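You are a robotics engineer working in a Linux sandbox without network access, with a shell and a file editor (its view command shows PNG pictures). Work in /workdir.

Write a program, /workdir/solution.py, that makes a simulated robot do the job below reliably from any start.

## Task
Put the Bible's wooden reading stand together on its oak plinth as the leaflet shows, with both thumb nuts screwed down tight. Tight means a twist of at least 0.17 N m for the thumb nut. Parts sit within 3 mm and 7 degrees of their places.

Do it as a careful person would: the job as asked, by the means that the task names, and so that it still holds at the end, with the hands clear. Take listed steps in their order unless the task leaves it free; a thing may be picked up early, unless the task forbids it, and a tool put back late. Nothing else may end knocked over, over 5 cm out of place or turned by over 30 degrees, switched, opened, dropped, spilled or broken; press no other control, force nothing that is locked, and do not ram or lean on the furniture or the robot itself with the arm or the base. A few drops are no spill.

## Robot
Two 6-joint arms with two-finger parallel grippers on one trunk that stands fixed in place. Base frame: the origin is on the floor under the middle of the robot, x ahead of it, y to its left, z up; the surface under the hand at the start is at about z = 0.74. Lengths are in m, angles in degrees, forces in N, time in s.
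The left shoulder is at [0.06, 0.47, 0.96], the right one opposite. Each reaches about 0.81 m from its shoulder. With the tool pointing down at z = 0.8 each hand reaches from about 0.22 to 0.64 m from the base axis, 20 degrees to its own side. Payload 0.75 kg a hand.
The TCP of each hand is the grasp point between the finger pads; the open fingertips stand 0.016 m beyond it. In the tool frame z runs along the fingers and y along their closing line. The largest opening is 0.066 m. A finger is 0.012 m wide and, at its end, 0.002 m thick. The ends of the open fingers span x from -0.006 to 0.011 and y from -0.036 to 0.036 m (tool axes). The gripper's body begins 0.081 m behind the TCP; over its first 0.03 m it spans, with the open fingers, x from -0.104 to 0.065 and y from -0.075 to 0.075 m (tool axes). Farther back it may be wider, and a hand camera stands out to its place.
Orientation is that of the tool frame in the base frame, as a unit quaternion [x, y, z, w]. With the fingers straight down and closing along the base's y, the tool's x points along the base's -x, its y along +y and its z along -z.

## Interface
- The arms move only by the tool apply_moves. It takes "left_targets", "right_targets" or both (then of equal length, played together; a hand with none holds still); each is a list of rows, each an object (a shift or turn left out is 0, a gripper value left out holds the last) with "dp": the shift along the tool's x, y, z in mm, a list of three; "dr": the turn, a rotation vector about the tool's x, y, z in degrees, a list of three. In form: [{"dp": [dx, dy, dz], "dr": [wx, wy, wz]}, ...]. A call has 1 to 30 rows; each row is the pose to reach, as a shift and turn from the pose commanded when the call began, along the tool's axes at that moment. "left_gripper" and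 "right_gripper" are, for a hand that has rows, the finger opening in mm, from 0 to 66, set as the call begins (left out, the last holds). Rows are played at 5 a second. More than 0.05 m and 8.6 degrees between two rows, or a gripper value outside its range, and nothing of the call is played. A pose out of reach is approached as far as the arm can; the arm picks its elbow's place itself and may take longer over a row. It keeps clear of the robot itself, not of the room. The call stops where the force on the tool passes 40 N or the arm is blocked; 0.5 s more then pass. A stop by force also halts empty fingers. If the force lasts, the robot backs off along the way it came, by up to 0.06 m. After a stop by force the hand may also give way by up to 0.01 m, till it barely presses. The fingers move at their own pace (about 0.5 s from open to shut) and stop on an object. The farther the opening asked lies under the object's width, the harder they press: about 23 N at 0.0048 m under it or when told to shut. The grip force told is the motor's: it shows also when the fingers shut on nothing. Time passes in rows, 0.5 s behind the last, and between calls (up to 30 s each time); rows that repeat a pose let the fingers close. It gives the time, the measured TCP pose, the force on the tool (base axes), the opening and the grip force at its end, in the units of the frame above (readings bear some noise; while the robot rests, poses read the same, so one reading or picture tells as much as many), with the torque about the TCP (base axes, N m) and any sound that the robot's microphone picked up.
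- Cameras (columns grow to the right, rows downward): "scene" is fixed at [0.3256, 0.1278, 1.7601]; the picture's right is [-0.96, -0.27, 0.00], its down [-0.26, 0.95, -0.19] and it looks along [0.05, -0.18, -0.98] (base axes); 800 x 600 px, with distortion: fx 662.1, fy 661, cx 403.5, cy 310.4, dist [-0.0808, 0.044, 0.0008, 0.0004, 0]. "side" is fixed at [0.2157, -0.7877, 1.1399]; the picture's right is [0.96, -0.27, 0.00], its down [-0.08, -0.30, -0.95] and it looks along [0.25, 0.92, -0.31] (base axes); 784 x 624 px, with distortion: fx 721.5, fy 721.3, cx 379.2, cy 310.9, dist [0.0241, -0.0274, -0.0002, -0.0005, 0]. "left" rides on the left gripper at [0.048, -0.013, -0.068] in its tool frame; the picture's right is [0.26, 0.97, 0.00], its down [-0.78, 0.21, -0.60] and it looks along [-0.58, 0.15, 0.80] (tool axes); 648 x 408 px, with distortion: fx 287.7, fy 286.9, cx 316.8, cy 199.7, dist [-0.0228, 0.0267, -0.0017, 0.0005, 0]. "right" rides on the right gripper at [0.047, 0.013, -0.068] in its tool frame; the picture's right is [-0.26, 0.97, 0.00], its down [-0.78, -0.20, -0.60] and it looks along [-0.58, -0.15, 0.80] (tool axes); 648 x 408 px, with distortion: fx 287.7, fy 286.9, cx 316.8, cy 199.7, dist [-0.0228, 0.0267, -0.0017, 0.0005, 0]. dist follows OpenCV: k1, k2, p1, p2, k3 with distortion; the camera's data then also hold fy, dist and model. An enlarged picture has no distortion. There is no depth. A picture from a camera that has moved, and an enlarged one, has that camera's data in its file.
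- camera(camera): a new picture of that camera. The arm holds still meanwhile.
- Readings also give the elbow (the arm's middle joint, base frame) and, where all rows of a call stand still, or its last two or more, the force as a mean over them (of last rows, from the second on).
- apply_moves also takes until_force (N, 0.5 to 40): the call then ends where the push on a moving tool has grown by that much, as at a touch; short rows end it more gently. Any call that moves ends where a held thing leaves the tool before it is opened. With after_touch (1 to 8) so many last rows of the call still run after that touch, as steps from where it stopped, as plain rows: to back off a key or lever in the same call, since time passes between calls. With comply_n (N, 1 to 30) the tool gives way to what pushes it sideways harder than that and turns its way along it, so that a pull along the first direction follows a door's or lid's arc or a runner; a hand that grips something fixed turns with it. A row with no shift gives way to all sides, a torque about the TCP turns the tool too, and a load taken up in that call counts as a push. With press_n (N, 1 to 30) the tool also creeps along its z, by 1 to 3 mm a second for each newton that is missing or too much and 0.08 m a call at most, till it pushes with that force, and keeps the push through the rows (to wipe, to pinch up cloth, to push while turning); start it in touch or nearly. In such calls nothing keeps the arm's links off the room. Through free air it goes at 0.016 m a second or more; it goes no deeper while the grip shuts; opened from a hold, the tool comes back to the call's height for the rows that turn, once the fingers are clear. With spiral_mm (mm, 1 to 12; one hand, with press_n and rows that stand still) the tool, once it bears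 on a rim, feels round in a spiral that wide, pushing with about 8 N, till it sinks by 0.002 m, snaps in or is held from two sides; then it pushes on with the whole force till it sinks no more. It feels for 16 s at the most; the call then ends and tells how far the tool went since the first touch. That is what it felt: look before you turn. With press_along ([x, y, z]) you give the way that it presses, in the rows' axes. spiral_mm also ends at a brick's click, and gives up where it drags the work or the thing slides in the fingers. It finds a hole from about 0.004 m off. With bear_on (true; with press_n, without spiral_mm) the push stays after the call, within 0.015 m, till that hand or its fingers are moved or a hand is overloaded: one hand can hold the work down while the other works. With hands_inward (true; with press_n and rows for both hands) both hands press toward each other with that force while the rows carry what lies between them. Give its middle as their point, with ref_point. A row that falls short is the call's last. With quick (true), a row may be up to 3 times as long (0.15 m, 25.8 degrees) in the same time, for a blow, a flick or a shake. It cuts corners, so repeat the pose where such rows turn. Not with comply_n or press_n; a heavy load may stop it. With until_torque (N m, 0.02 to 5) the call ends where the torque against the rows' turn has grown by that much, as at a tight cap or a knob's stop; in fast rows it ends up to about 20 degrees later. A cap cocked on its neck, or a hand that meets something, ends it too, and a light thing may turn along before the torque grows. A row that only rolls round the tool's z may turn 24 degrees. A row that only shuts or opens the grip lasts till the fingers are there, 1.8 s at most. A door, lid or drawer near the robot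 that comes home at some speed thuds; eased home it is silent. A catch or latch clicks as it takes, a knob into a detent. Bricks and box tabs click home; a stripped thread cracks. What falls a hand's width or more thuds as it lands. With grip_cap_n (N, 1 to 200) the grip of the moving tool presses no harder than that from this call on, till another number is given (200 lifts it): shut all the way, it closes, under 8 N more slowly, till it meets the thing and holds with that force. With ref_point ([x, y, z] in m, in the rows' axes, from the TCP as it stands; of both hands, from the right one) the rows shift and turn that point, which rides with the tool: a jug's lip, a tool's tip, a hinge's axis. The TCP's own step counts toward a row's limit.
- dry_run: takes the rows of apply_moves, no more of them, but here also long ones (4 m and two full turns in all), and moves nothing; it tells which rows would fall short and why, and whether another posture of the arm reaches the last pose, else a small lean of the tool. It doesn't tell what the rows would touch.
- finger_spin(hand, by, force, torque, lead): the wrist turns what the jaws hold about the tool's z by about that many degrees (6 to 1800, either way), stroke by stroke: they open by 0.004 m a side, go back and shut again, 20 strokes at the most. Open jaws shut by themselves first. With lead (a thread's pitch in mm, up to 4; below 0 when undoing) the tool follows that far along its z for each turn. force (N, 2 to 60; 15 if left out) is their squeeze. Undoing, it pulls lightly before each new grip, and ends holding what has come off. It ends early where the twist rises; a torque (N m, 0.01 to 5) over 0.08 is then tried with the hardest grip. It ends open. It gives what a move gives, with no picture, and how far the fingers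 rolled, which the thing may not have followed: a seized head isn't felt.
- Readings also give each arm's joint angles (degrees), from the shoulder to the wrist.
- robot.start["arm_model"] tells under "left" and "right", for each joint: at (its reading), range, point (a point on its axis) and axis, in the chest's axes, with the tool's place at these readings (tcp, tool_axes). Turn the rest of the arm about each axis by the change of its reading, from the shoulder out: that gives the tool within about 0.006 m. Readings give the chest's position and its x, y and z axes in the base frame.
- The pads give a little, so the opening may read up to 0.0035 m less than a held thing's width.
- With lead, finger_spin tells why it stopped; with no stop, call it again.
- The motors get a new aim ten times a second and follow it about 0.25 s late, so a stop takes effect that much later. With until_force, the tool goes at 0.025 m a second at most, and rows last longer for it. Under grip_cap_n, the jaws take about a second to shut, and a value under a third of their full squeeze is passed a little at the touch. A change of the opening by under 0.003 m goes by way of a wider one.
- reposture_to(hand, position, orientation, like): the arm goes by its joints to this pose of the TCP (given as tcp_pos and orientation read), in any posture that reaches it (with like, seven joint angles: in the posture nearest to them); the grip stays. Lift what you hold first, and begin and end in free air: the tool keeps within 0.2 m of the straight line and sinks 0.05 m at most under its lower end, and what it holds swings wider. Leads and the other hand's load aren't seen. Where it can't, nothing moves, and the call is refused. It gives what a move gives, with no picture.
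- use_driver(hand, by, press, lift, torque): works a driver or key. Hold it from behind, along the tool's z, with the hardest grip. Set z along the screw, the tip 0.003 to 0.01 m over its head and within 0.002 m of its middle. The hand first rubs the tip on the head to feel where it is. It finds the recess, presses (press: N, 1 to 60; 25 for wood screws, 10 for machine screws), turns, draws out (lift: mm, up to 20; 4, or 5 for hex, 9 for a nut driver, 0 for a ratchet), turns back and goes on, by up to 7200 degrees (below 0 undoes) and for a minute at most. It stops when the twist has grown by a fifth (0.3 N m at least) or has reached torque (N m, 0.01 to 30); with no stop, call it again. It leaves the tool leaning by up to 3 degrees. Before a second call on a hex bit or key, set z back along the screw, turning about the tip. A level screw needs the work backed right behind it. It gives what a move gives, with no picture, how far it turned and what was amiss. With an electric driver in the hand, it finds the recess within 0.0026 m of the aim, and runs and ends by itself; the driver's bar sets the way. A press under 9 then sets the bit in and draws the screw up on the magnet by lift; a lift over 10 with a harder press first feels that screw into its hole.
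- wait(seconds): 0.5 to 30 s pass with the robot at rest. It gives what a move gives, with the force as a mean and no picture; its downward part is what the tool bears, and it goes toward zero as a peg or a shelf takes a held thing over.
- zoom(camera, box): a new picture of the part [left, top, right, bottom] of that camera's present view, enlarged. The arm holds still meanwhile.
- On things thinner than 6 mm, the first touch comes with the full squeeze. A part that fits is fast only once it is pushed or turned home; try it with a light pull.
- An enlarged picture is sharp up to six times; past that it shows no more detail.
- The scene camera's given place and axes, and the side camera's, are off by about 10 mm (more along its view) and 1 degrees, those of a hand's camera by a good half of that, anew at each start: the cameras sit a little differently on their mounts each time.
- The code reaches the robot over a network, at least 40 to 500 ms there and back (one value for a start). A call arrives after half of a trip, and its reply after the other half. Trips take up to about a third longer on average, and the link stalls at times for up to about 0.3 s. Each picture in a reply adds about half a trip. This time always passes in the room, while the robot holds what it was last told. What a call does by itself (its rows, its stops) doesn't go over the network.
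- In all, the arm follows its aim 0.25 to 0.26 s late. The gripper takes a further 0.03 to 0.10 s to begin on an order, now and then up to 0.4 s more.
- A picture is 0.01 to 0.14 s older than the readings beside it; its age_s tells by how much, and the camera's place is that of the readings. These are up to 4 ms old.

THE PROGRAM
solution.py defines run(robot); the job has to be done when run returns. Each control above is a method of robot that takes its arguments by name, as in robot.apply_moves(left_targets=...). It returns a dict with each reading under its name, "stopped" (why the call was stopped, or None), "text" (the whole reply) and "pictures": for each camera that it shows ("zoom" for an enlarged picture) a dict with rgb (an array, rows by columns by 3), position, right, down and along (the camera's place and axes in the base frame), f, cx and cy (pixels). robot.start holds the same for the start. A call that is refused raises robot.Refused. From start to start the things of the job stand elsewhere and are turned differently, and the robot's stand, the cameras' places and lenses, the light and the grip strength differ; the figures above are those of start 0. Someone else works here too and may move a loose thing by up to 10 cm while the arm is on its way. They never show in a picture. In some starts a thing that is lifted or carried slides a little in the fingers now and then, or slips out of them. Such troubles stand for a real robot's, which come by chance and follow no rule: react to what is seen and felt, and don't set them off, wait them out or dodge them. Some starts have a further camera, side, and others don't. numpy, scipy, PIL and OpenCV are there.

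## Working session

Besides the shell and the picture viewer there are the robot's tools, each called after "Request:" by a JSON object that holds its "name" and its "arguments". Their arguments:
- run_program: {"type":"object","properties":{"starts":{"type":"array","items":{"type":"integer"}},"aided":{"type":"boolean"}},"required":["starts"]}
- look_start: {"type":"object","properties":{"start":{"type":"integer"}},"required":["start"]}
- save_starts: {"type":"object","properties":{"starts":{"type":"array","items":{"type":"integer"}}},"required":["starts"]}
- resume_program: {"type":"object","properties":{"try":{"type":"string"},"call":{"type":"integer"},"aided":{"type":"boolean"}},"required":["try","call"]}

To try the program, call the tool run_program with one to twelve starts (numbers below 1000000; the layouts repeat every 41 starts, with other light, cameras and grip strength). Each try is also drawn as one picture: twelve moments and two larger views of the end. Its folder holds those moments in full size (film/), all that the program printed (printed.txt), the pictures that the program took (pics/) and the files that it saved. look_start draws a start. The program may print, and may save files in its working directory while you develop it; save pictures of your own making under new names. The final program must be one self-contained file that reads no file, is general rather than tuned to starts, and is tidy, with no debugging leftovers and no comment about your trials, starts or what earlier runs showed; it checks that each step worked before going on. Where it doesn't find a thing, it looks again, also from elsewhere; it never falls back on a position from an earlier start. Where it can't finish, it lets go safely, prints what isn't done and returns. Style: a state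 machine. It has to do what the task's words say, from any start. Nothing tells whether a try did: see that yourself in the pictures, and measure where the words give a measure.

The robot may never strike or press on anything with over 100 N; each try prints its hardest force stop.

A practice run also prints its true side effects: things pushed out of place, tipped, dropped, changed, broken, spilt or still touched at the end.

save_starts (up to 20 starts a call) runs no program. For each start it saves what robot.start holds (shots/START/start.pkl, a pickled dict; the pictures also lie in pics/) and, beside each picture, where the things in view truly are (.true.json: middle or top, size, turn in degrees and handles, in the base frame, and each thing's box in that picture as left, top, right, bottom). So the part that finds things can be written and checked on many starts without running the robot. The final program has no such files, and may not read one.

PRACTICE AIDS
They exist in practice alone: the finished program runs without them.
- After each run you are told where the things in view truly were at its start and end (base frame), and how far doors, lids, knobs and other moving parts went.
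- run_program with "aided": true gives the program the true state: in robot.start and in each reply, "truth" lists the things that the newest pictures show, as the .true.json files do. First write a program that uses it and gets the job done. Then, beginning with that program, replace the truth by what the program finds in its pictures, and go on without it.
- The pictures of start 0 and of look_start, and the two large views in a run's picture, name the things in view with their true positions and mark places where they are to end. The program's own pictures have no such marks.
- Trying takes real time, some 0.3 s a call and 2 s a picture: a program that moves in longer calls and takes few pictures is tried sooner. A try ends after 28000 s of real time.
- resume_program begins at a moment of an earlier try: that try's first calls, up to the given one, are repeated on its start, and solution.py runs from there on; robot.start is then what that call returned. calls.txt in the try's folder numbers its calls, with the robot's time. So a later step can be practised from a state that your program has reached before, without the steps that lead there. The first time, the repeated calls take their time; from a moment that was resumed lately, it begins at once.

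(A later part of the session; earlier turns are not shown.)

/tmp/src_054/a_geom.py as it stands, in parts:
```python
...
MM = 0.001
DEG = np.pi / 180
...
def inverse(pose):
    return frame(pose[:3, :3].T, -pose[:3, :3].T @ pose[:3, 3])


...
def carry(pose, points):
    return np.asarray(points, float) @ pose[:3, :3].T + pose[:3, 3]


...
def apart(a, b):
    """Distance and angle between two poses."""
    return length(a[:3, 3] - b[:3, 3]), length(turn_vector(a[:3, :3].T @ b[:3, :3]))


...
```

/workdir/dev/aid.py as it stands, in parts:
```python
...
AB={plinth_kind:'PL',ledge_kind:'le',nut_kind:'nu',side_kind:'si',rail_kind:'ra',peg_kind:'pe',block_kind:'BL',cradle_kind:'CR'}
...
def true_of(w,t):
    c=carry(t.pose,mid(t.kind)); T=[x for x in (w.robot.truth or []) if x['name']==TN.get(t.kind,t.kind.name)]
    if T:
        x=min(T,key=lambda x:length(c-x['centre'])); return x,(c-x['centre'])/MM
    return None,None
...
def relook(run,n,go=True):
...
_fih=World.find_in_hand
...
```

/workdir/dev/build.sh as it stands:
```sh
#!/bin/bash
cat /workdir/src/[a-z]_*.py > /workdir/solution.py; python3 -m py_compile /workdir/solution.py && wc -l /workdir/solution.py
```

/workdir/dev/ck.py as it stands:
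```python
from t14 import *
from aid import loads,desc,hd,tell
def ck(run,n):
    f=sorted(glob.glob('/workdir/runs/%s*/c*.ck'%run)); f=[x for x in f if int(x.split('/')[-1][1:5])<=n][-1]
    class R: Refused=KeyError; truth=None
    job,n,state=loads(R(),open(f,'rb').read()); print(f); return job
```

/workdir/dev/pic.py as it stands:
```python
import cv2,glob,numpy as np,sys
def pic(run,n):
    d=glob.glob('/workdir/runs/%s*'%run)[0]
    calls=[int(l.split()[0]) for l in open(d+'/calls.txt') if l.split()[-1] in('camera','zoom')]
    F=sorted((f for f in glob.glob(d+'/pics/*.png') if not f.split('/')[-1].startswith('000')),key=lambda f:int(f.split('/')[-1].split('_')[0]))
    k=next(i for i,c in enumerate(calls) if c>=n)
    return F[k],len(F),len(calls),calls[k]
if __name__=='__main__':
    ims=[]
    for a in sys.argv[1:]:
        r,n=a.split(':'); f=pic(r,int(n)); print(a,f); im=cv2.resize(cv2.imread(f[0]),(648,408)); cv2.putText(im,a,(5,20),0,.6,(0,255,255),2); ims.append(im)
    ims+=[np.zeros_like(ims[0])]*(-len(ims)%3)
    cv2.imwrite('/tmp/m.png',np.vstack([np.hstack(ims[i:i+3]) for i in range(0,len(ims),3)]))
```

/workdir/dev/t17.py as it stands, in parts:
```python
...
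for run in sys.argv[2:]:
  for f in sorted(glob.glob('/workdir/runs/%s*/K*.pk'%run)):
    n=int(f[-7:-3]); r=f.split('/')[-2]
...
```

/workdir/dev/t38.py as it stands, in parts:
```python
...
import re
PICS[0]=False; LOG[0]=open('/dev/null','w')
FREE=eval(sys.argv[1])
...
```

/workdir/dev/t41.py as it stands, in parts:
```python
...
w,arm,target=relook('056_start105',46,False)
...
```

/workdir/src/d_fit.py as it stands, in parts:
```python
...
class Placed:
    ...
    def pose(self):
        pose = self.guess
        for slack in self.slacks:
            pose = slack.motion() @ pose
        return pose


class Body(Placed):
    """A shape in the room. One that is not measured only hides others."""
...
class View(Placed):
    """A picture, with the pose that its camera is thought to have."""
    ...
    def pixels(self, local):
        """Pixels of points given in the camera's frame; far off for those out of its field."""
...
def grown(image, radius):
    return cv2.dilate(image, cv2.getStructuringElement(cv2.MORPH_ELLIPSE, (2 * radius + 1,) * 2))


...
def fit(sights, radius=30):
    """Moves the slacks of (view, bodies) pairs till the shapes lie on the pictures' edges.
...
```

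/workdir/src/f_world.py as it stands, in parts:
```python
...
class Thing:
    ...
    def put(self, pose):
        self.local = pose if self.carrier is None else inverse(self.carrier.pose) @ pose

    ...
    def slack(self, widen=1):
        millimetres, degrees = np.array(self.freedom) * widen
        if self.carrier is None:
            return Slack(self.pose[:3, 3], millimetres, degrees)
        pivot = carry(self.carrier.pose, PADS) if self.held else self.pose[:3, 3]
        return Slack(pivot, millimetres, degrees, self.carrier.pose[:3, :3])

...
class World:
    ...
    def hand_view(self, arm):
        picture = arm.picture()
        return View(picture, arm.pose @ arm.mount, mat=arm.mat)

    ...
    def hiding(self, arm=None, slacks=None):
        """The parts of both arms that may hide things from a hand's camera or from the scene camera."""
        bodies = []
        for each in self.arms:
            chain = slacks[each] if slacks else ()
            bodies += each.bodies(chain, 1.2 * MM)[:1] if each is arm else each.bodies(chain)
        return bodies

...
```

View /tmp/m.png

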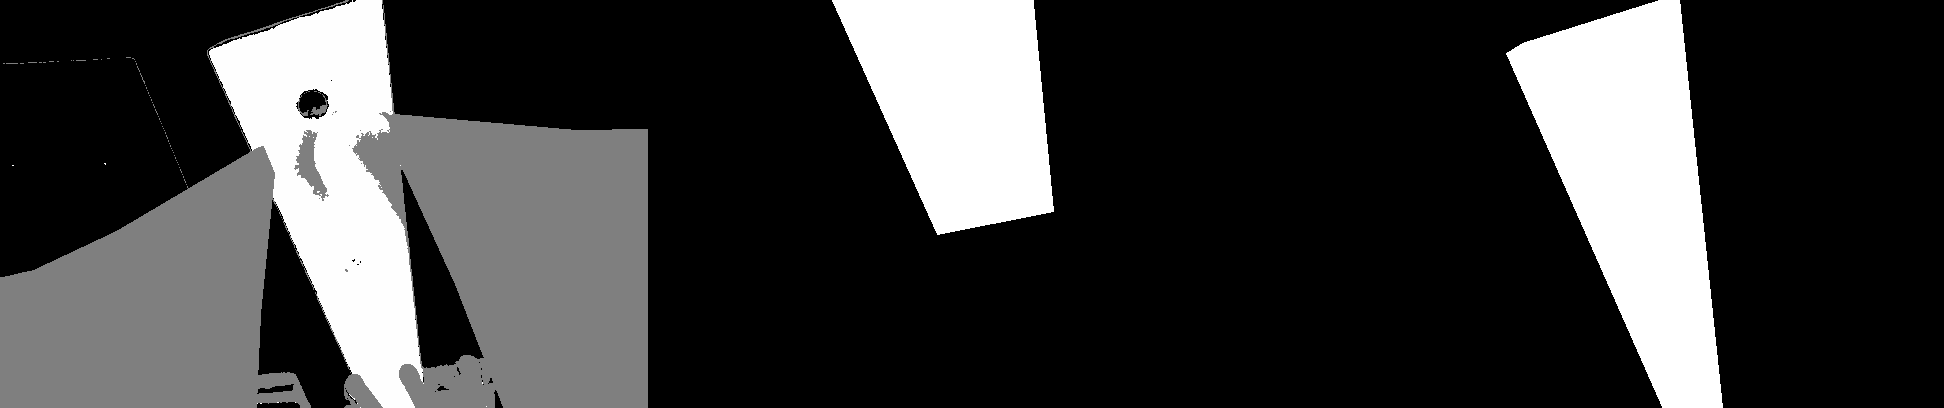

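```bash
cd /workdir/dev; cat > t44.py <<'F'
from aid import *
import aid,random
new=View.covered
def old(self, bodies, border=0):
    mask = np.zeros(self.size[::-1], np.uint8)
    for body in bodies:
        placing = inverse(self.pose) @ body.pose
        for *_, corners in body.shape.solids:
            local = carry(placing, corners)
            if local[:, 2].max() > 0.005:
                cv2.fillConvexPoly(mask, cv2.convexHull(self.pixels(local).round().astype(np.int32)), 1)
    return grown(mask, border) > 0
F=sorted(f for r in ('043','044','048','049') for f in glob.glob('/workdir/runs/%s*/K*.pk'%r)); random.seed(1); random.shuffle(F)
F=F[int(sys.argv[1])::2]; t0=time.time(); N=0; blank=0; diff=0; searched=0
for f in F:
    if time.time()-t0>130: break
    run,n=f.split('/')[-2],int(f[-7:-3])
    try: w,arm,target=relook(run,n,False)
    except Exception as e: continue
    LOG[0]=open('/dev/null','w')
    load=arm and w.load(arm)
    if not load: continue
    view=w.hand_view(arm); N+=1
    o=[Body(t.shape,t.pose) for t in w.things if t is not load and t.shape.material==load.shape.material]+w.hiding(arm)
    blank+=old(view,o).mean()-new(view,o).mean()>.1
    start=load.local.copy(); res=[]
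    for c in (old,new):
        View.covered=c; load.local=start.copy(); aid._fih(w,arm,view); res.append(load.pose.copy())
    d,a=apart(*res)
    if d>MM or a>DEG:
        diff+=1; out=[]
        for p in res:
            load.put(p); x,e=true_of(w,load); b=Body(load.shape,p,[load.slack(.3)]); fit([(view,[b]+[Body(t.shape,t.pose,measured=False) for t in w.things if t is not load]+w.hiding(arm))],4)
            out.append('%.0f:%.2f %s'%(b.seen,b.support,e.round(0) if x else ''))
        print(run,n,AB[load.kind],'%.0fmm %.0fdeg'%(d/MM,a/DEG),out,flush=True)
print(N,'looks; blank',blank,'differ',diff)
F
(./py t44.py 0 > /tmp/o0 2>&1 & ./py t44.py 1 > /tmp/o1 2>&1; wait); cat /tmp/o0 /tmp/o1; ./py t41.py | head -5
```

```text
049_start40 518 ra 3mm 0deg ['64:0.46 [  6. -16.   1.]', '60:0.76 [  3. -16.   1.]']
338 looks; blank 90 differ 1
044_start79 699 ra 12mm 1deg ['39:0.96 [-1. 17.  2.]', '38:0.96 [-2.  5.  1.]']
332 looks; blank 67 differ 1
  L46 r ok 0.9s PL83:0.79/1.0 BL28:0.36/0.6 ra36:0.37/0.8 ra36:0.02/1.0 ra28:0.57/0.8 le132:0.53/0.9 HOLD p[ 0.1  0.  21.4] r[  -0.08 -179.88    0.2 ]
  FIH #46 le [-83.1   0.   -0.1] [-0.9  0.3 -0. ] err 
p[-83.1   0.4  21.1] r[  0.12 179.82  -1.55]
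  L46 r ok 0.6s PL83:0.79/1.0 BL27:0.36/0.6 ra17:0.69/0.6 ra28:0.57/0.8 le148:0.82/0.9 HOLD p[-83.2   0.3  21.1] r[  0.01 179.91  -2.2 ]
/workdir/runs/056_start105/c0046_lay_down.ck
```

```bash
cd /workdir/dev; ./py t41.py | sed -n 6,7p; ./build.sh; awk 'length>120{print FILENAME": "FNR}' ../solution.py; diff fallback_054.py ../solution.py; cp ../solution.py cand_057.py
```

```text
lay_down p[ 420. -444.  740.] r[0. 0. 0.] r[-3 0 13 t0 c0.0]
/workdir/runs/056_start105/c0058_make_way.ck
2634 /workdir/solution.py
640,641c640,641
<                 local = carry(placing, corners)
<                 if local[:, 2].max() > 0.005:
---
>                 local = ahead_of(carry(placing, corners), 0.02)
>                 if len(local):
684a685,691
> def ahead_of(corners, depth):
>     """Points that span what lies beyond a depth of a convex solid, in a camera's frame."""
>     ahead, behind = corners[corners[:, 2] > depth, None], corners[corners[:, 2] <= depth]
>     cuts = ahead + (behind - ahead) * (depth - ahead[..., 2:]) / (behind - ahead)[..., 2:]
>     return np.concatenate([ahead, cuts], axis=1).reshape(-1, 3)
> 
> 
1485c1492,1493
<         heights = cv2.erode(self.world.relief(resting), np.ones((2, 2)))
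---
>         heights = np.maximum(self.world.relief(resting), self.world.clutter.heights * (kind is ledge_kind))
>         heights = cv2.erode(heights, np.ones((2, 2)))
2103a2112,2113
>         if thing.kind is ledge_kind and thing.support < 0.68:  # it half fits when it is off by the pitch of its holes
>             self.world.find_in_hand(hold.arm, self.world.view)
```

Request:
{"name": "run_program", "arguments": {"starts": [117,118,119,120,121,123,124,125,126,127,128,129]}}

```text
start 117: the program ran to its end; ended at 1252 s after 714 calls; force stops 0; side effects: none; picture: runs/057_start117/film.png
truly, at the start (base frame, m): oak plinth middle [0.565, -0.06, 0.762], turned -90.0 degrees; notched side middle [0.591, 0.19, 0.816], turned -90.0 degrees; page peg middle [0.562, 0.255, 0.775], turned -90.0 degrees; notched side middle [0.591, 0.13, 0.816], turned -90.0 degrees; page peg middle [0.618, 0.255, 0.775], turned -90.0 degrees; round rail middle [0.337, 0.269, 0.748], turned 72.0 degrees; round rail middle [0.455, -0.092, 0.748], turned -90.0 degrees; round rail middle [0.365, -0.094, 0.748], turned 82.0 degrees; ledge bar middle [0.425, -0.06, 0.747], turned -88.0 degrees; thumb nut middle [0.367, 0.095, 0.747], turned 98.0 degrees; thumb nut middle [0.301, 0.12, 0.747], turned 172.0 degrees; rail cradle middle [0.42, 0.195, 0.75], turned -90.0 degrees; bronze altar middle [0.353, 0.409, 0.758], turned -97.0 degrees; wash basin middle [0.427, 0.409, 0.757], turned -90.0 degrees; parts block middle [0.59, 0.195, 0.749], turned -90.0 degrees; basin rest middle [0.427, 0.409, 0.747], turned -90.0 degrees
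truly, at the end (base frame, m): oak plinth middle [0.411, -0.211, 0.762], turned -92.0 degrees; notched side middle [0.429, -0.296, 0.817], turned -92.0 degrees; page peg middle [0.355, -0.167, 0.79], turned 177.0 degrees; notched side middle [0.435, -0.127, 0.817], turned -92.0 degrees; page peg middle [0.351, -0.25, 0.79], turned -152.0 degrees; round rail middle [0.47, -0.214, 0.863], turned -92.0 degrees; round rail middle [0.403, -0.211, 0.795], turned 88.0 degrees; round rail middle [0.437, -0.211, 0.829], turned 88.0 degrees; ledge bar middle [0.353, -0.208, 0.766], turned 88.0 degrees; thumb nut middle [0.357, -0.106, 0.78], turned 18.0 degrees; thumb nut middle [0.349, -0.31, 0.78], turned -157.0 degrees; lampstand middle [0.39, 0.54, 0.767], turned -84.0 degrees; bread table middle [0.39, 0.61, 0.758], turned -94.0 degrees; basin foot middle [0.39, 0.475, 0.754], turned -90.0 degrees; bronze altar middle [0.353, 0.409, 0.758], turned -97.0 degrees; wash basin middle [0.427, 0.409, 0.757], turned -90.0 degrees
The thumb nut is tight at 0.31 N m.
The thumb nut is tight at 0.41 N m.
The reading stand is together.

start 118: the program ran to its end; ended at 1149 s after 748 calls; force stops 0; side effects: none; picture: runs/057_start118/film.png
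truly, at the start (base frame, m): oak plinth middle [0.534, -0.027, 0.762], turned -85.0 degrees; notched side middle [0.564, 0.249, 0.816], turned -83.0 degrees; page peg middle [0.528, 0.31, 0.775], turned -83.0 degrees; notched side middle [0.572, 0.19, 0.816], turned -83.0 degrees; page peg middle [0.583, 0.317, 0.775], turned -83.0 degrees; round rail middle [0.346, 0.261, 0.76], turned -91.0 degrees; round rail middle [0.394, 0.261, 0.76], turned -91.0 degrees; round rail middle [0.442, 0.261, 0.76], turned -91.0 degrees; ledge bar middle [0.359, -0.09, 0.747], turned -105.0 degrees; thumb nut middle [0.315, 0.082, 0.747], turned 168.0 degrees; thumb nut middle [0.246, 0.01, 0.747], turned 168.0 degrees; rail cradle middle [0.394, 0.261, 0.75], turned -91.0 degrees; pillar middle [0.454, 0.459, 0.786], turned -90.0 degrees; parts block middle [0.563, 0.254, 0.749], turned -83.0 degrees; pillar middle [0.498, 0.459, 0.786], turned -90.0 degrees; wash basin middle [0.377, 0.459, 0.757], turned -90.0 degrees
truly, at the end (base frame, m): oak plinth middle [0.391, -0.213, 0.762], turned -86.0 degrees; notched side middle [0.419, -0.296, 0.817], turned -86.0 degrees; page peg middle [0.33, -0.176, 0.79], turned 145.0 degrees; notched side middle [0.406, -0.126, 0.817], turned -86.0 degrees; page peg middle [0.337, -0.26, 0.79], turned 36.0 degrees; round rail middle [0.45, -0.207, 0.863], turned 94.0 degrees; round rail middle [0.383, -0.213, 0.795], turned 94.0 degrees; round rail middle [0.417, -0.21, 0.829], turned 94.0 degrees; ledge bar middle [0.333, -0.218, 0.766], turned 94.0 degrees; thumb nut middle [0.325, -0.115, 0.78], turned 113.0 degrees; thumb nut middle [0.341, -0.319, 0.78], turned -156.0 degrees; lampstand middle [0.34, 0.59, 0.767], turned -84.0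 degrees; basin foot middle [0.34, 0.525, 0.754], turned -90.0 degrees; bread table middle [0.34, 0.66, 0.758], turned -94.0 degrees; bronze altar middle [0.303, 0.459, 0.758], turned -97.0 degrees; wash basin middle [0.377, 0.459, 0.757], turned -90.0 degrees
Trouble: the ledge bar has left the right hand
The thumb nut is tight at 0.29 N m.
The thumb nut is tight at 0.36 N m.
The reading stand is together.

start 119: the program ran to its end; ended at 1057 s after 659 calls; force stops 0; side effects: none; picture: runs/057_start119/film.png
truly, at the start (base frame, m): oak plinth middle [0.504, -0.172, 0.762], turned -92.0 degrees; notched side middle [0.578, 0.078, 0.816], turned -90.0 degrees; page peg middle [0.549, 0.143, 0.775], turned -90.0 degrees; notched side middle [0.578, 0.018, 0.816], turned -90.0 degrees; page peg middle [0.605, 0.143, 0.775], turned -90.0 degrees; round rail middle [0.281, 0.106, 0.748], turned -88.0 degrees; round rail middle [0.381, 0.176, 0.76], turned -108.0 degrees; round rail middle [0.427, 0.162, 0.76], turned -108.0 degrees; ledge bar middle [0.355, -0.163, 0.747], turned -103.0 degrees; thumb nut middle [0.271, -0.116, 0.747], turned -44.0 degrees; thumb nut middle [0.242, 0.143, 0.747], turned 105.0 degrees; rail cradle middle [0.381, 0.176, 0.75], turned -108.0 degrees; pillar middle [0.454, 0.359, 0.786], turned -90.0 degrees; wash basin middle [0.377, 0.359, 0.757], turned -90.0 degrees; pillar middle [0.498, 0.359, 0.786], turned -90.0 degrees; basin rest middle [0.377, 0.359, 0.747], turned -90.0 degrees
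truly, at the end (base frame, m): oak plinth middle [0.429, -0.247, 0.762], turned -94.0 degrees; notched side middle [0.456, -0.164, 0.817], turned -94.0 degrees; page peg middle [0.373, -0.202, 0.79], turned -85.0 degrees; notched side middle [0.443, -0.333, 0.817], turned -94.0 degrees; page peg middle [0.368, -0.285, 0.79], turned 146.0 degrees; round rail middle [0.42, -0.247, 0.795], turned 86.0 degrees; round rail middle [0.488, -0.251, 0.863], turned -94.0 degrees; round rail middle [0.455, -0.248, 0.829], turned 86.0 degrees; ledge bar middle [0.37, -0.244, 0.766], turned 86.0 degrees; thumb nut middle [0.378, -0.141, 0.78], turned -136.0 degrees; thumb nut middle [0.364, -0.345, 0.78], turned -102.0 degrees; bread table middle [0.34, 0.56, 0.758], turned -94.0 degrees; lampstand middle [0.34, 0.49, 0.767], turned -84.0 degrees; basin foot middle [0.34, 0.425, 0.754], turned -90.0 degrees; tabernacle base middle [0.495, 0.587, 0.749], turned -90.0 degrees; wash basin middle [0.377, 0.359, 0.757], turned -90.0 degrees
The thumb nut is tight at 0.35 N m.
The thumb nut is tight at 0.32 N m.
The reading stand is together.

start 120: the program ran to its end; ended at 1085 s after 728 calls; force stops 0; side effects: none; picture: runs/057_start120/film.png
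truly, at the start (base frame, m): oak plinth middle [0.568, -0.131, 0.762], turned 87.0 degrees; notched side middle [0.612, 0.126, 0.816], turned -84.0 degrees; page peg middle [0.576, 0.188, 0.775], turned -84.0 degrees; notched side middle [0.618, 0.066, 0.816], turned -84.0 degrees; page peg middle [0.632, 0.193, 0.775], turned -84.0 degrees; round rail middle [0.363, 0.193, 0.76], turned -79.0 degrees; round rail middle [0.41, 0.202, 0.76], turned -79.0 degrees; round rail middle [0.457, 0.211, 0.76], turned -79.0 degrees; ledge bar middle [0.437, -0.126, 0.747], turned -89.0 degrees; thumb nut middle [0.326, -0.11, 0.747], turned 54.0 degrees; thumb nut middle [0.367, -0.026, 0.747], turned -80.0 degrees; rail cradle middle [0.41, 0.202, 0.75], turned -79.0 degrees; bronze altar middle [0.353, 0.409, 0.758], turned -97.0 degrees; wash basin middle [0.427, 0.409, 0.757], turned -90.0 degrees; pillar middle [0.504, 0.409, 0.786], turned -90.0 degrees; basin rest middle [0.427, 0.409, 0.747], turned -90.0 degrees
truly, at the end (base frame, m): oak plinth middle [0.422, -0.269, 0.762], turned 87.0 degrees; notched side middle [0.397, -0.352, 0.817], turned 87.0 degrees; page peg middle [0.479, -0.313, 0.79], turned -63.0 degrees; notched side middle [0.406, -0.183, 0.817], turned 87.0 degrees; page peg middle [0.483, -0.229, 0.79], turned -138.0 degrees; round rail middle [0.431, -0.269, 0.795], turned -93.0 degrees; round rail middle [0.397, -0.267, 0.829], turned 87.0 degrees; round rail middle [0.364, -0.265, 0.863], turned -93.0 degrees; ledge bar middle [0.481, -0.271, 0.766], turned 87.0 degrees; thumb nut middle [0.486, -0.17, 0.78], turned -35.0 degrees; thumb nut middle [0.475, -0.374, 0.78], turned 14.0 degrees; lampstand middle [0.39, 0.54, 0.767], turned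 -84.0 degrees; bread table middle [0.39, 0.61, 0.758], turned -94.0 degrees; basin foot middle [0.39, 0.475, 0.754], turned -90.0 degrees; bronze altar middle [0.353, 0.409, 0.758], turned -97.0 degrees; wash basin middle [0.427, 0.409, 0.757], turned -90.0 degrees
The thumb nut is tight at 0.27 N m.
The thumb nut is tight at 0.32 N m.
The reading stand is together.

start 121: the program ran to its end; ended at 1218 s after 713 calls; force stops 0; side effects: none; picture: runs/057_start121/film.png
truly, at the start (base frame, m): oak plinth middle [0.6, -0.027, 0.762], turned -95.0 degrees; notched side middle [0.629, 0.216, 0.816], turned -92.0 degrees; page peg middle [0.602, 0.282, 0.775], turned -92.0 degrees; notched side middle [0.627, 0.156, 0.816], turned -92.0 degrees; page peg middle [0.658, 0.28, 0.775], turned -92.0 degrees; round rail middle [0.387, 0.28, 0.76], turned -103.0 degrees; round rail middle [0.434, 0.269, 0.76], turned -103.0 degrees; round rail middle [0.481, 0.258, 0.76], turned -103.0 degrees; ledge bar middle [0.417, -0.044, 0.747], turned -66.0 degrees; thumb nut middle [0.406, 0.125, 0.747], turned -159.0 degrees; thumb nut middle [0.317, 0.015, 0.747], turned -173.0 degrees; rail cradle middle [0.434, 0.269, 0.75], turned -103.0 degrees; bronze altar middle [0.353, 0.459, 0.758], turned -97.0 degrees; wash basin middle [0.427, 0.459, 0.757], turned -90.0 degrees; parts block middle [0.628, 0.221, 0.749], turned -92.0 degrees; pillar middle [0.504, 0.459, 0.786], turned -90.0 degrees
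truly, at the end (base frame, m): oak plinth middle [0.417, -0.235, 0.762], turned -99.0 degrees; notched side middle [0.425, -0.322, 0.817], turned -99.0 degrees; page peg middle [0.368, -0.184, 0.79], turned 144.0 degrees; notched side middle [0.452, -0.154, 0.817], turned -100.0 degrees; page peg middle [0.354, -0.268, 0.79], turned 155.0 degrees; round rail middle [0.476, -0.245, 0.863], turned 81.0 degrees; round rail middle [0.443, -0.239, 0.829], turned 81.0 degrees; round rail middle [0.41, -0.234, 0.795], turned -99.0 degrees; ledge bar middle [0.361, -0.226, 0.766], turned 81.0 degrees; thumb nut middle [0.344, -0.326, 0.78], turned 164.0 degrees; thumb nut middle [0.377, -0.125, 0.78], turned 47.0 degrees; lampstand middle [0.39, 0.59, 0.767], turned -84.0 degrees; bread table middle [0.39, 0.66, 0.758], turned -94.0 degrees; basin foot middle [0.39, 0.525, 0.754], turned -90.0 degrees; bronze altar middle [0.353, 0.459, 0.758], turned -97.0 degrees; wash basin middle [0.427, 0.459, 0.757], turned -90.0 degrees
The thumb nut is tight at 0.38 N m.
The thumb nut is tight at 0.40 N m.
The reading stand is together.

start 123: the program ran to its end; ended at 1114 s after 699 calls; force stops 0; side effects: none; picture: runs/057_start123/film.png
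truly, at the start (base frame, m): oak plinth middle [0.511, -0.112, 0.762], turned -85.0 degrees; notched side middle [0.531, 0.18, 0.816], turned -82.0 degrees; page peg middle [0.493, 0.241, 0.775], turned -82.0 degrees; notched side middle [0.539, 0.121, 0.816], turned -82.0 degrees; page peg middle [0.549, 0.249, 0.775], turned -82.0 degrees; round rail middle [0.294, 0.161, 0.76], turned -101.0 degrees; round rail middle [0.341, 0.152, 0.76], turned -101.0 degrees; round rail middle [0.388, 0.143, 0.76], turned -101.0 degrees; ledge bar middle [0.362, -0.109, 0.747], turned -92.0 degrees; thumb nut middle [0.283, -0.003, 0.747], turned 45.0 degrees; thumb nut middle [0.276, -0.185, 0.747], turned 6.0 degrees; rail cradle middle [0.341, 0.152, 0.75], turned -101.0 degrees; pillar middle [0.454, 0.359, 0.786], turned -90.0 degrees; wash basin middle [0.377, 0.359, 0.757], turned -90.0 degrees; bronze altar middle [0.303, 0.359, 0.758], turned -97.0 degrees; basin rest middle [0.377, 0.359, 0.747], turned -90.0 degrees
truly, at the end (base frame, m): oak plinth middle [0.407, -0.228, 0.762], turned -87.0 degrees; notched side middle [0.433, -0.312, 0.817], turned -87.0 degrees; page peg middle [0.348, -0.19, 0.79], turned 154.0 degrees; notched side middle [0.424, -0.142, 0.817], turned -87.0 degrees; page peg middle [0.352, -0.274, 0.79], turned 150.0 degrees; round rail middle [0.467, -0.224, 0.863], turned -87.0 degrees; round rail middle [0.433, -0.226, 0.829], turned 93.0 degrees; round rail middle [0.4, -0.228, 0.795], turned 93.0 degrees; ledge bar middle [0.35, -0.232, 0.766], turned -87.0 degrees; thumb nut middle [0.344, -0.129, 0.78], turned -38.0 degrees; thumb nut middle [0.355, -0.333, 0.78], turned 47.0 degrees; bread table middle [0.34, 0.56, 0.758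], turned -94.0 degrees; lampstand middle [0.34, 0.49, 0.767], turned -84.0 degrees; basin foot middle [0.34, 0.425, 0.754], turned -90.0 degrees; tabernacle base middle [0.495, 0.587, 0.749], turned -90.0 degrees; bronze altar middle [0.303, 0.359, 0.758], turned -97.0 degrees
The thumb nut is tight at 0.32 N m.
The thumb nut is tight at 0.29 N m.
The reading stand is together.

start 124: the program ran to its end; ended at 1162 s after 646 calls; force stops 0; side effects: none; picture: runs/057_start124/film.png
truly, at the start (base frame, m): oak plinth middle [0.576, -0.176, 0.762], turned -97.0 degrees; notched side middle [0.565, 0.13, 0.816], turned -90.0 degrees; page peg middle [0.536, 0.195, 0.775], turned -90.0 degrees; notched side middle [0.565, 0.07, 0.816], turned -90.0 degrees; page peg middle [0.592, 0.195, 0.775], turned -90.0 degrees; round rail middle [0.363, 0.112, 0.76], turned -84.0 degrees; round rail middle [0.411, 0.118, 0.76], turned -84.0 degrees; round rail middle [0.458, 0.123, 0.76], turned -84.0 degrees; ledge bar middle [0.408, -0.178, 0.747], turned -86.0 degrees; thumb nut middle [0.301, 0.089, 0.747], turned -1.0 degrees; thumb nut middle [0.324, -0.094, 0.747], turned 148.0 degrees; rail cradle middle [0.411, 0.118, 0.75], turned -84.0 degrees; bronze altar middle [0.353, 0.309, 0.758], turned -97.0 degrees; wash basin middle [0.427, 0.309, 0.757], turned -90.0 degrees; basin rest middle [0.427, 0.309, 0.747], turned -90.0 degrees; pillar middle [0.504, 0.309, 0.786], turned -90.0 degrees
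truly, at the end (base frame, m): oak plinth middle [0.429, -0.256, 0.762], turned -98.0 degrees; notched side middle [0.438, -0.343, 0.817], turned -98.0 degrees; page peg middle [0.377, -0.206, 0.79], turned 9.0 degrees; notched side middle [0.461, -0.174, 0.817], turned -98.0 degrees; page peg middle [0.366, -0.29, 0.79], turned 127.0 degrees; round rail middle [0.421, -0.254, 0.795], turned -98.0 degrees; round rail middle [0.455, -0.259, 0.829], turned 82.0 degrees; round rail middle [0.488, -0.264, 0.863], turned 82.0 degrees; ledge bar middle [0.371, -0.248, 0.766], turned -98.0 degrees; thumb nut middle [0.357, -0.349, 0.78], turned 16.0 degrees; thumb nut middle [0.385, -0.147, 0.78], turned 51.0 degrees; bread table middle [0.39, 0.51, 0.758], turned -94.0 degrees; lampstand middle [0.39, 0.44, 0.767], turned -84.0 degrees; basin foot middle [0.39, 0.375, 0.754], turned -90.0 degrees; tabernacle base middle [0.545, 0.537, 0.749], turned -90.0 degrees; bronze altar middle [0.353, 0.309, 0.758], turned -97.0 degrees
The thumb nut is tight at 0.31 N m.
The thumb nut is tight at 0.32 N m.
The reading stand is together.

start 125: the program ran to its end; ended at 1414 s after 863 calls; force stops 0; side effects: none; picture: runs/057_start125/film.png
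truly, at the start (base frame, m): oak plinth middle [0.556, -0.054, 0.762], turned -95.0 degrees; notched side middle [0.599, 0.199, 0.816], turned -91.0 degrees; page peg middle [0.571, 0.265, 0.775], turned -91.0 degrees; notched side middle [0.598, 0.139, 0.816], turned -91.0 degrees; page peg middle [0.627, 0.264, 0.775], turned -91.0 degrees; round rail middle [0.388, 0.183, 0.76], turned -98.0 degrees; round rail middle [0.306, 0.083, 0.748], turned 88.0 degrees; round rail middle [0.507, 0.333, 0.748], turned -174.0 degrees; ledge bar middle [0.414, -0.122, 0.747], turned -92.0 degrees; thumb nut middle [0.357, -0.189, 0.747], turned 66.0 degrees; thumb nut middle [0.329, -0.071, 0.747], turned -114.0 degrees; rail cradle middle [0.436, 0.177, 0.75], turned -98.0 degrees; wash basin middle [0.427, 0.409, 0.757], turned -90.0 degrees; bronze altar middle [0.353, 0.409, 0.758], turned -97.0 degrees; parts block middle [0.598, 0.204, 0.749], turned -91.0 degrees; pillar middle [0.504, 0.409, 0.786], turned -90.0 degrees
truly, at the end (base frame, m): oak plinth middle [0.415, -0.231, 0.762], turned -95.0 degrees; notched side middle [0.429, -0.318, 0.817], turned -95.0 degrees; page peg middle [0.361, -0.185, 0.79], turned 174.0 degrees; notched side middle [0.443, -0.149, 0.817], turned -95.0 degrees; page peg middle [0.354, -0.268, 0.79], turned 114.0 degrees; round rail middle [0.474, -0.237, 0.863], turned 85.0 degrees; round rail middle [0.408, -0.23, 0.795], turned -95.0 degrees; round rail middle [0.441, -0.233, 0.829], turned -95.0 degrees; ledge bar middle [0.357, -0.227, 0.766], turned 85.0 degrees; thumb nut middle [0.348, -0.328, 0.78], turned 101.0 degrees; thumb nut middle [0.366, -0.125, 0.78], turned 168.0 degrees; lampstand middle [0.39, 0.54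, 0.767], turned -84.0 degrees; bread table middle [0.39, 0.61, 0.758], turned -94.0 degrees; basin foot middle [0.39, 0.475, 0.754], turned -90.0 degrees; bronze altar middle [0.353, 0.409, 0.758], turned -97.0 degrees; wash basin middle [0.427, 0.409, 0.757], turned -90.0 degrees
Trouble: the thumb nut has left the right hand
The thumb nut is tight at 0.33 N m.
The thumb nut is tight at 0.29 N m.
Trouble: the round rail does not go into its place
The reading stand is together.

start 126: the program ran to its end; ended at 1050 s after 640 calls; force stops 0; side effects: none; picture: runs/057_start126/film.png
truly, at the start (base frame, m): oak plinth middle [0.602, -0.185, 0.762], turned -86.0 degrees; notched side middle [0.582, 0.092, 0.816], turned -99.0 degrees; page peg middle [0.563, 0.161, 0.775], turned -99.0 degrees; notched side middle [0.573, 0.033, 0.816], turned -99.0 degrees; page peg middle [0.619, 0.152, 0.775], turned -99.0 degrees; round rail middle [0.357, 0.066, 0.76], turned -82.0 degrees; round rail middle [0.405, 0.072, 0.76], turned -82.0 degrees; round rail middle [0.333, -0.073, 0.748], turned -69.0 degrees; ledge bar middle [0.424, -0.21, 0.747], turned -81.0 degrees; thumb nut middle [0.313, -0.094, 0.747], turned -108.0 degrees; thumb nut middle [0.327, -0.176, 0.747], turned 117.0 degrees; bread table middle [0.39, 0.51, 0.758], turned -94.0 degrees; lampstand middle [0.39, 0.44, 0.767], turned -84.0 degrees; tabernacle base middle [0.545, 0.537, 0.749], turned -90.0 degrees; basin foot middle [0.39, 0.375, 0.754], turned -90.0 degrees; tin lid middle [0.615, -0.44, 0.749], turned 90.0 degrees
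truly, at the end (base frame, m): oak plinth middle [0.452, -0.273, 0.762], turned -88.0 degrees; notched side middle [0.477, -0.357, 0.817], turned -88.0 degrees; page peg middle [0.394, -0.234, 0.79], turned 137.0 degrees; notched side middle [0.47, -0.187, 0.817], turned -88.0 degrees; page peg middle [0.397, -0.317, 0.79], turned -147.0 degrees; round rail middle [0.512, -0.27, 0.863], turned 92.0 degrees; round rail middle [0.479, -0.272, 0.829], turned -88.0 degrees; round rail middle [0.445, -0.274, 0.795], turned -88.0 degrees; ledge bar middle [0.395, -0.276, 0.766], turned 92.0 degrees; thumb nut middle [0.398, -0.377, 0.78], turned -75.0 degrees; thumb nut middle [0.391, -0.173, 0.78], turned 31.0 degrees; bread table middle [0.39, 0.51, 0.758], turned -94.0 degrees; lampstand middle [0.39, 0.44, 0.767], turned -84.0 degrees; basin foot middle [0.39, 0.375, 0.754], turned -90.0 degrees; tabernacle base middle [0.545, 0.537, 0.749], turned -90.0 degrees; bronze altar middle [0.353, 0.309, 0.758], turned -97.0 degrees
The thumb nut is tight at 0.32 N m.
The thumb nut is tight at 0.33 N m.
The reading stand is together.

start 127: the program ran to its end; ended at 1262 s after 723 calls; force stops 0; side effects: none; picture: runs/057_start127/film.png
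truly, at the start (base frame, m): oak plinth middle [0.563, -0.25, 0.762], turned 92.0 degrees; notched side middle [0.601, 0.041, 0.816], turned -93.0 degrees; page peg middle [0.576, 0.108, 0.775], turned -93.0 degrees; notched side middle [0.597, -0.018, 0.816], turned -93.0 degrees; page peg middle [0.632, 0.105, 0.775], turned -93.0 degrees; round rail middle [0.311, 0.067, 0.748], turned 98.0 degrees; round rail middle [0.413, 0.106, 0.76], turned -93.0 degrees; round rail middle [0.461, 0.103, 0.76], turned -93.0 degrees; ledge bar middle [0.423, -0.214, 0.747], turned -89.0 degrees; thumb nut middle [0.368, -0.072, 0.747], turned 28.0 degrees; thumb nut middle [0.364, -0.196, 0.747], turned 3.0 degrees; rail cradle middle [0.413, 0.106, 0.75], turned -93.0 degrees; bronze altar middle [0.353, 0.309, 0.758], turned -97.0 degrees; wash basin middle [0.427, 0.309, 0.757], turned -90.0 degrees; basin rest middle [0.427, 0.309, 0.747], turned -90.0 degrees; pillar middle [0.504, 0.309, 0.786], turned -90.0 degrees
truly, at the end (base frame, m): oak plinth middle [0.473, -0.298, 0.762], turned 93.0 degrees; notched side middle [0.457, -0.384, 0.817], turned 93.0 degrees; page peg middle [0.533, -0.336, 0.79], turned 168.0 degrees; notched side middle [0.448, -0.214, 0.817], turned 93.0 degrees; page peg middle [0.529, -0.252, 0.79], turned -176.0 degrees; round rail middle [0.482, -0.297, 0.795], turned -87.0 degrees; round rail middle [0.413, -0.301, 0.863], turned -87.0 degrees; round rail middle [0.448, -0.298, 0.829], turned -87.0 degrees; ledge bar middle [0.531, -0.294, 0.766], turned 93.0 degrees; thumb nut middle [0.525, -0.193, 0.78], turned -85.0 degrees; thumb nut middle [0.536, -0.396, 0.78], turned 98.0 degrees; bread table middle [0.39, 0.51, 0.758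], turned -94.0 degrees; lampstand middle [0.39, 0.44, 0.767], turned -84.0 degrees; basin foot middle [0.39, 0.375, 0.754], turned -90.0 degrees; tabernacle base middle [0.545, 0.537, 0.749], turned -90.0 degrees; bronze altar middle [0.353, 0.309, 0.758], turned -97.0 degrees
The thumb nut is tight at 0.34 N m.
The thumb nut is tight at 0.34 N m.
Trouble: the notched side has slid in the fingers
Trouble: the notched side has slid in the fingers
The reading stand is together.

start 128: the program ran to its end; ended at 1219 s after 785 calls; force stops 0; side effects: none; picture: runs/057_start128/film.png
truly, at the start (base frame, m): oak plinth middle [0.494, -0.103, 0.762], turned 90.0 degrees; notched side middle [0.538, 0.168, 0.816], turned -104.0 degrees; page peg middle [0.525, 0.238, 0.775], turned -104.0 degrees; notched side middle [0.523, 0.11, 0.816], turned -104.0 degrees; page peg middle [0.58, 0.225, 0.775], turned -104.0 degrees; round rail middle [0.332, -0.055, 0.748], turned -95.0 degrees; round rail middle [0.354, 0.184, 0.76], turned -87.0 degrees; round rail middle [0.402, 0.186, 0.76], turned -87.0 degrees; ledge bar middle [0.375, -0.11, 0.747], turned -88.0 degrees; thumb nut middle [0.274, -0.247, 0.747], turned 41.0 degrees; thumb nut middle [0.281, -0.167, 0.747], turned -130.0 degrees; rail cradle middle [0.354, 0.184, 0.75], turned -87.0 degrees; pillar middle [0.454, 0.359, 0.786], turned -90.0 degrees; wash basin middle [0.377, 0.359, 0.757], turned -90.0 degrees; parts block middle [0.538, 0.173, 0.749], turned -104.0 degrees; bronze altar middle [0.303, 0.359, 0.758], turned -97.0 degrees
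truly, at the end (base frame, m): oak plinth middle [0.382, -0.217, 0.762], turned 89.0 degrees; notched side middle [0.362, -0.131, 0.817], turned 89.0 degrees; page peg middle [0.44, -0.259, 0.79], turned 164.0 degrees; notched side middle [0.36, -0.301, 0.817], turned 89.0 degrees; page peg middle [0.441, -0.175, 0.79], turned -166.0 degrees; round rail middle [0.391, -0.216, 0.795], turned -91.0 degrees; round rail middle [0.357, -0.216, 0.829], turned -91.0 degrees; round rail middle [0.323, -0.215, 0.863], turned 89.0 degrees; ledge bar middle [0.441, -0.217, 0.766], turned 89.0 degrees; thumb nut middle [0.439, -0.319, 0.78], turned 16.0 degrees; thumb nut middle [0.441, -0.115, 0.78], turned 109.0 degrees; bread table middle [0.34, 0.56, 0.758], turned -94.0 degrees; lampstand middle [0.34, 0.49, 0.767], turned -84.0 degrees; basin foot middle [0.34, 0.425, 0.754], turned -90.0 degrees; tabernacle base middle [0.495, 0.587, 0.749], turned -90.0 degrees; wash basin middle [0.377, 0.359, 0.757], turned -90.0 degrees
Trouble: the right camera does not show the ledge bar where it should be
Trouble: the ledge bar has left the right hand
The thumb nut is tight at 0.33 N m.
The thumb nut is tight at 0.33 N m.
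Trouble: the notched side has slid in the fingers
The reading stand is together.

start 129: the program ran to its end; ended at 1159 s after 740 calls; force stops 0; side effects: none; picture: runs/057_start129/film.png
truly, at the start (base frame, m): oak plinth middle [0.558, -0.108, 0.762], turned -88.0 degrees; notched side middle [0.596, 0.191, 0.816], turned -102.0 degrees; page peg middle [0.58, 0.261, 0.775], turned -102.0 degrees; notched side middle [0.584, 0.133, 0.816], turned -102.0 degrees; page peg middle [0.635, 0.25, 0.775], turned -102.0 degrees; round rail middle [0.356, 0.22, 0.76], turned -86.0 degrees; round rail middle [0.404, 0.224, 0.76], turned -86.0 degrees; round rail middle [0.452, 0.227, 0.76], turned -86.0 degrees; ledge bar middle [0.411, -0.039, 0.747], turned -86.0 degrees; thumb nut middle [0.331, -0.012, 0.747], turned 115.0 degrees; thumb nut middle [0.341, -0.165, 0.747], turned -80.0 degrees; rail cradle middle [0.404, 0.224, 0.75], turned -86.0 degrees; wash basin middle [0.427, 0.409, 0.757], turned -90.0 degrees; pillar middle [0.504, 0.409, 0.786], turned -90.0 degrees; bronze altar middle [0.353, 0.409, 0.758], turned -97.0 degrees; basin rest middle [0.427, 0.409, 0.747], turned -90.0 degrees
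truly, at the end (base frame, m): oak plinth middle [0.423, -0.252, 0.762], turned -90.0 degrees; notched side middle [0.444, -0.337, 0.817], turned -90.0 degrees; page peg middle [0.366, -0.21, 0.79], turned 30.0 degrees; notched side middle [0.445, -0.167, 0.817], turned -90.0 degrees; page peg middle [0.366, -0.295, 0.79], turned -136.0 degrees; round rail middle [0.483, -0.252, 0.863], turned 90.0 degrees; round rail middle [0.416, -0.252, 0.795], turned -90.0 degrees; round rail middle [0.449, -0.252, 0.829], turned -90.0 degrees; ledge bar middle [0.366, -0.253, 0.766], turned 90.0 degrees; thumb nut middle [0.366, -0.15, 0.78], turned 62.0 degrees; thumb nut middle [0.365, -0.354, 0.78], turned -43.0 degrees; lampstand middle [0.39, 0.54, 0.767], turned -84.0 degrees; bread table middle [0.39, 0.61, 0.758], turned -94.0 degrees; basin foot middle [0.39, 0.475, 0.754], turned -90.0 degrees; bronze altar middle [0.353, 0.409, 0.758], turned -97.0 degrees; wash basin middle [0.427, 0.409, 0.757], turned -90.0 degrees
The thumb nut is tight at 0.37 N m.
The thumb nut is tight at 0.34 N m.
Trouble: the notched side does not sit in its place
The reading stand is together.
```

```bash
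cd /workdir; cmp solution.py runs/057_start129/solution.py && echo same_as_run; grep -n "open(\|pickle\|truth\|/workdir\|sys\.\|imwrite" solution.py; sed -n 1,18p solution.py; grep -n "print(" solution.py; cat > /tmp/chk.py <<'F'
import numpy as np
# plinth yaw, plinth xy, then the xy of the ten parts, as told for the end of each try
R={117:(-92,411,-211,429,-296,355,-167,435,-127,351,-250,470,-214,403,-211,437,-211,353,-208,357,-106,349,-310),
118:(-86,391,-213,419,-296,330,-176,406,-126,337,-260,450,-207,383,-213,417,-210,333,-218,325,-115,341,-319),
119:(-94,429,-247,456,-164,373,-202,443,-333,368,-285,420,-247,488,-251,455,-248,370,-244,378,-141,364,-345),
120:(87,422,-269,397,-352,479,-313,406,-183,483,-229,431,-269,397,-267,364,-265,481,-271,486,-170,475,-374),
121:(-99,417,-235,425,-322,368,-184,452,-154,354,-268,476,-245,443,-239,410,-234,361,-226,344,-326,377,-125),
123:(-87,407,-228,433,-312,348,-190,424,-142,352,-274,467,-224,433,-226,400,-228,350,-232,344,-129,355,-333),
124:(-98,429,-256,438,-343,377,-206,461,-174,366,-290,421,-254,455,-259,488,-264,371,-248,357,-349,385,-147),
125:(-95,415,-231,429,-318,361,-185,443,-149,354,-268,474,-237,408,-230,441,-233,357,-227,348,-328,366,-125),
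126:(-88,452,-273,477,-357,394,-234,470,-187,397,-317,512,-270,479,-272,445,-274,395,-276,398,-377,391,-173),
127:(93,473,-298,457,-384,533,-336,448,-214,529,-252,482,-297,413,-301,448,-298,531,-294,525,-193,536,-396),
128:(89,382,-217,362,-131,440,-259,360,-301,441,-175,391,-216,357,-216,323,-215,441,-217,439,-319,441,-115),
129:(-90,423,-252,444,-337,366,-210,445,-167,366,-295,483,-252,416,-252,449,-252,366,-253,366,-150,365,-354)}
G=np.array([(-85,21),(85,21),(-42,-58),(42,-58),(0,-8),(0,26),(0,60),(0,-58),(-102,-58),(102,-58)])
for s,r in R.items():
    a=np.radians(r[0]); P=np.reshape(r[3:],(-1,2))-r[1:3]; L=P@np.array([[np.cos(a),-np.sin(a)],[np.sin(a),np.cos(a)]])
    d=np.linalg.norm(L[:,None]-G,axis=2); print(s,'worst %.1f mm'%d.min(0).max())
F
python3 /tmp/chk.py
```

```text
same_as_run
import copy
import functools
import itertools
from collections import namedtuple

import cv2
import numpy as np
from scipy.ndimage import gaussian_filter
from scipy.spatial import ConvexHull
from scipy.spatial.transform import Rotation

MM = 0.001
DEG = np.pi / 180
EX, EY, EZ = np.eye(3)
TABLE = 0.74


# ---------------------------------------------------------------- geometry
1518:                    floor = footprint(world.add(kind, pose).points(), CELL)
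1645:def footprint(points, margin):
1769:    world.clutter.heights[footprint(part.points(), 10 * MM)] = 0
1973:                    floor = footprint((outline + steps[:, None]).reshape(-1, 3), 0.02)
1974:                    return hold, poses, floor | footprint(outline + moves[k], 0.035)
2311:                print("Trouble:", trouble)
2367:            self.keep_free = footprint(self.plinth.points(), 0.03)
2413:        beside = not footprint(self.plinth.points(), CELL)[cells(part.points())].any()
2459:        around = footprint(part.points(), 0.04)
2523:        print(f"The thumb nut is tight at {twist:.2f} N m.")
2629:        print(f"Not done: {', '.join(undone)} ({self.reason})." if undone else "The reading stand is together.")
117 worst 1.3 mm
118 worst 2.0 mm
119 worst 1.5 mm
120 worst 2.1 mm
121 worst 1.8 mm
123 worst 1.4 mm
124 worst 1.0 mm
125 worst 1.1 mm
126 worst 1.7 mm
127 worst 1.7 mm
128 worst 1.5 mm
129 worst 1.4 mm
```

View /workdir/runs/057_start128/film.png

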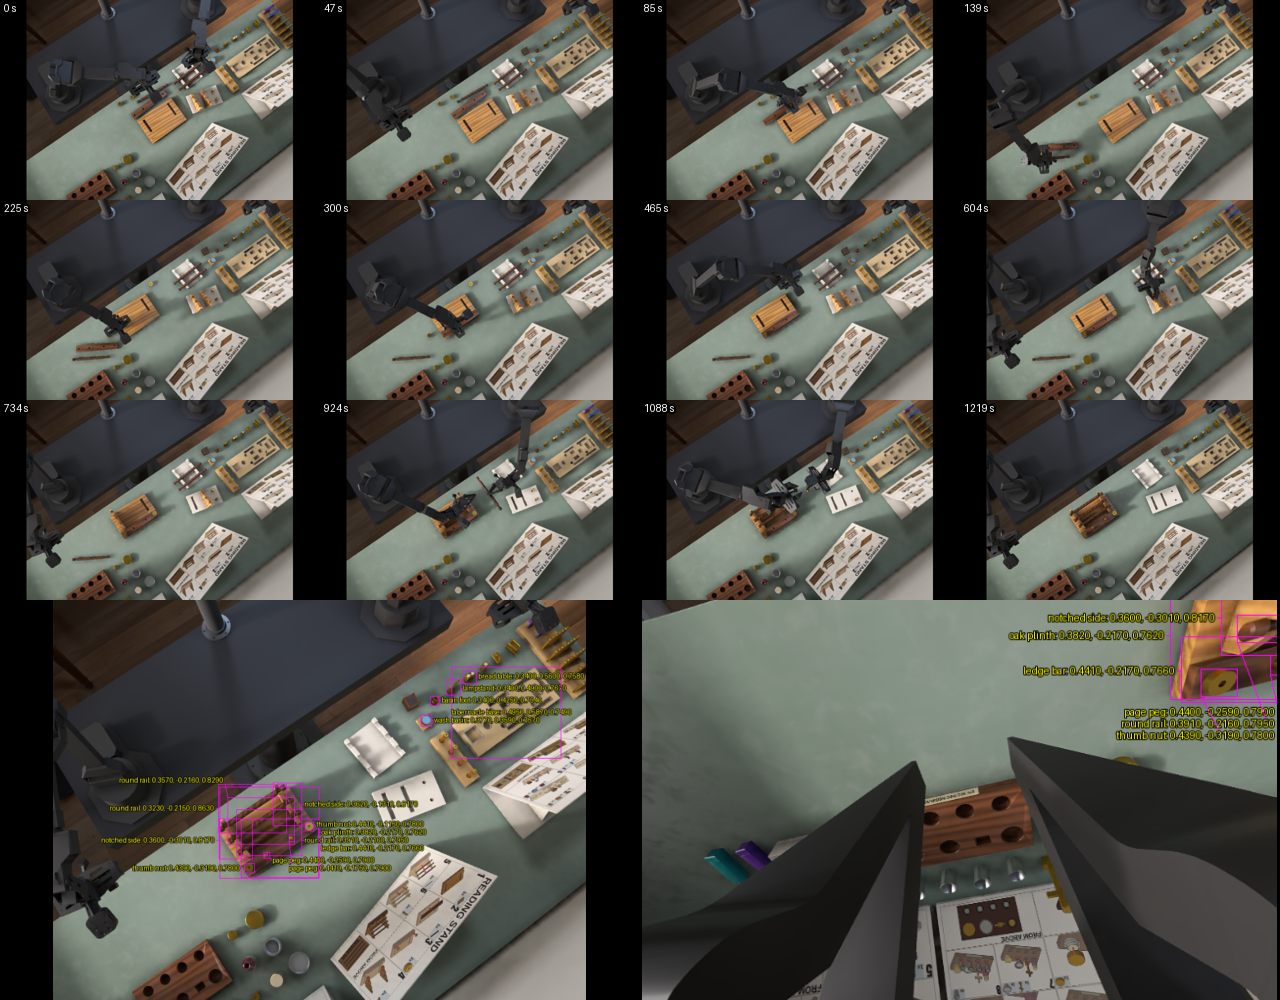

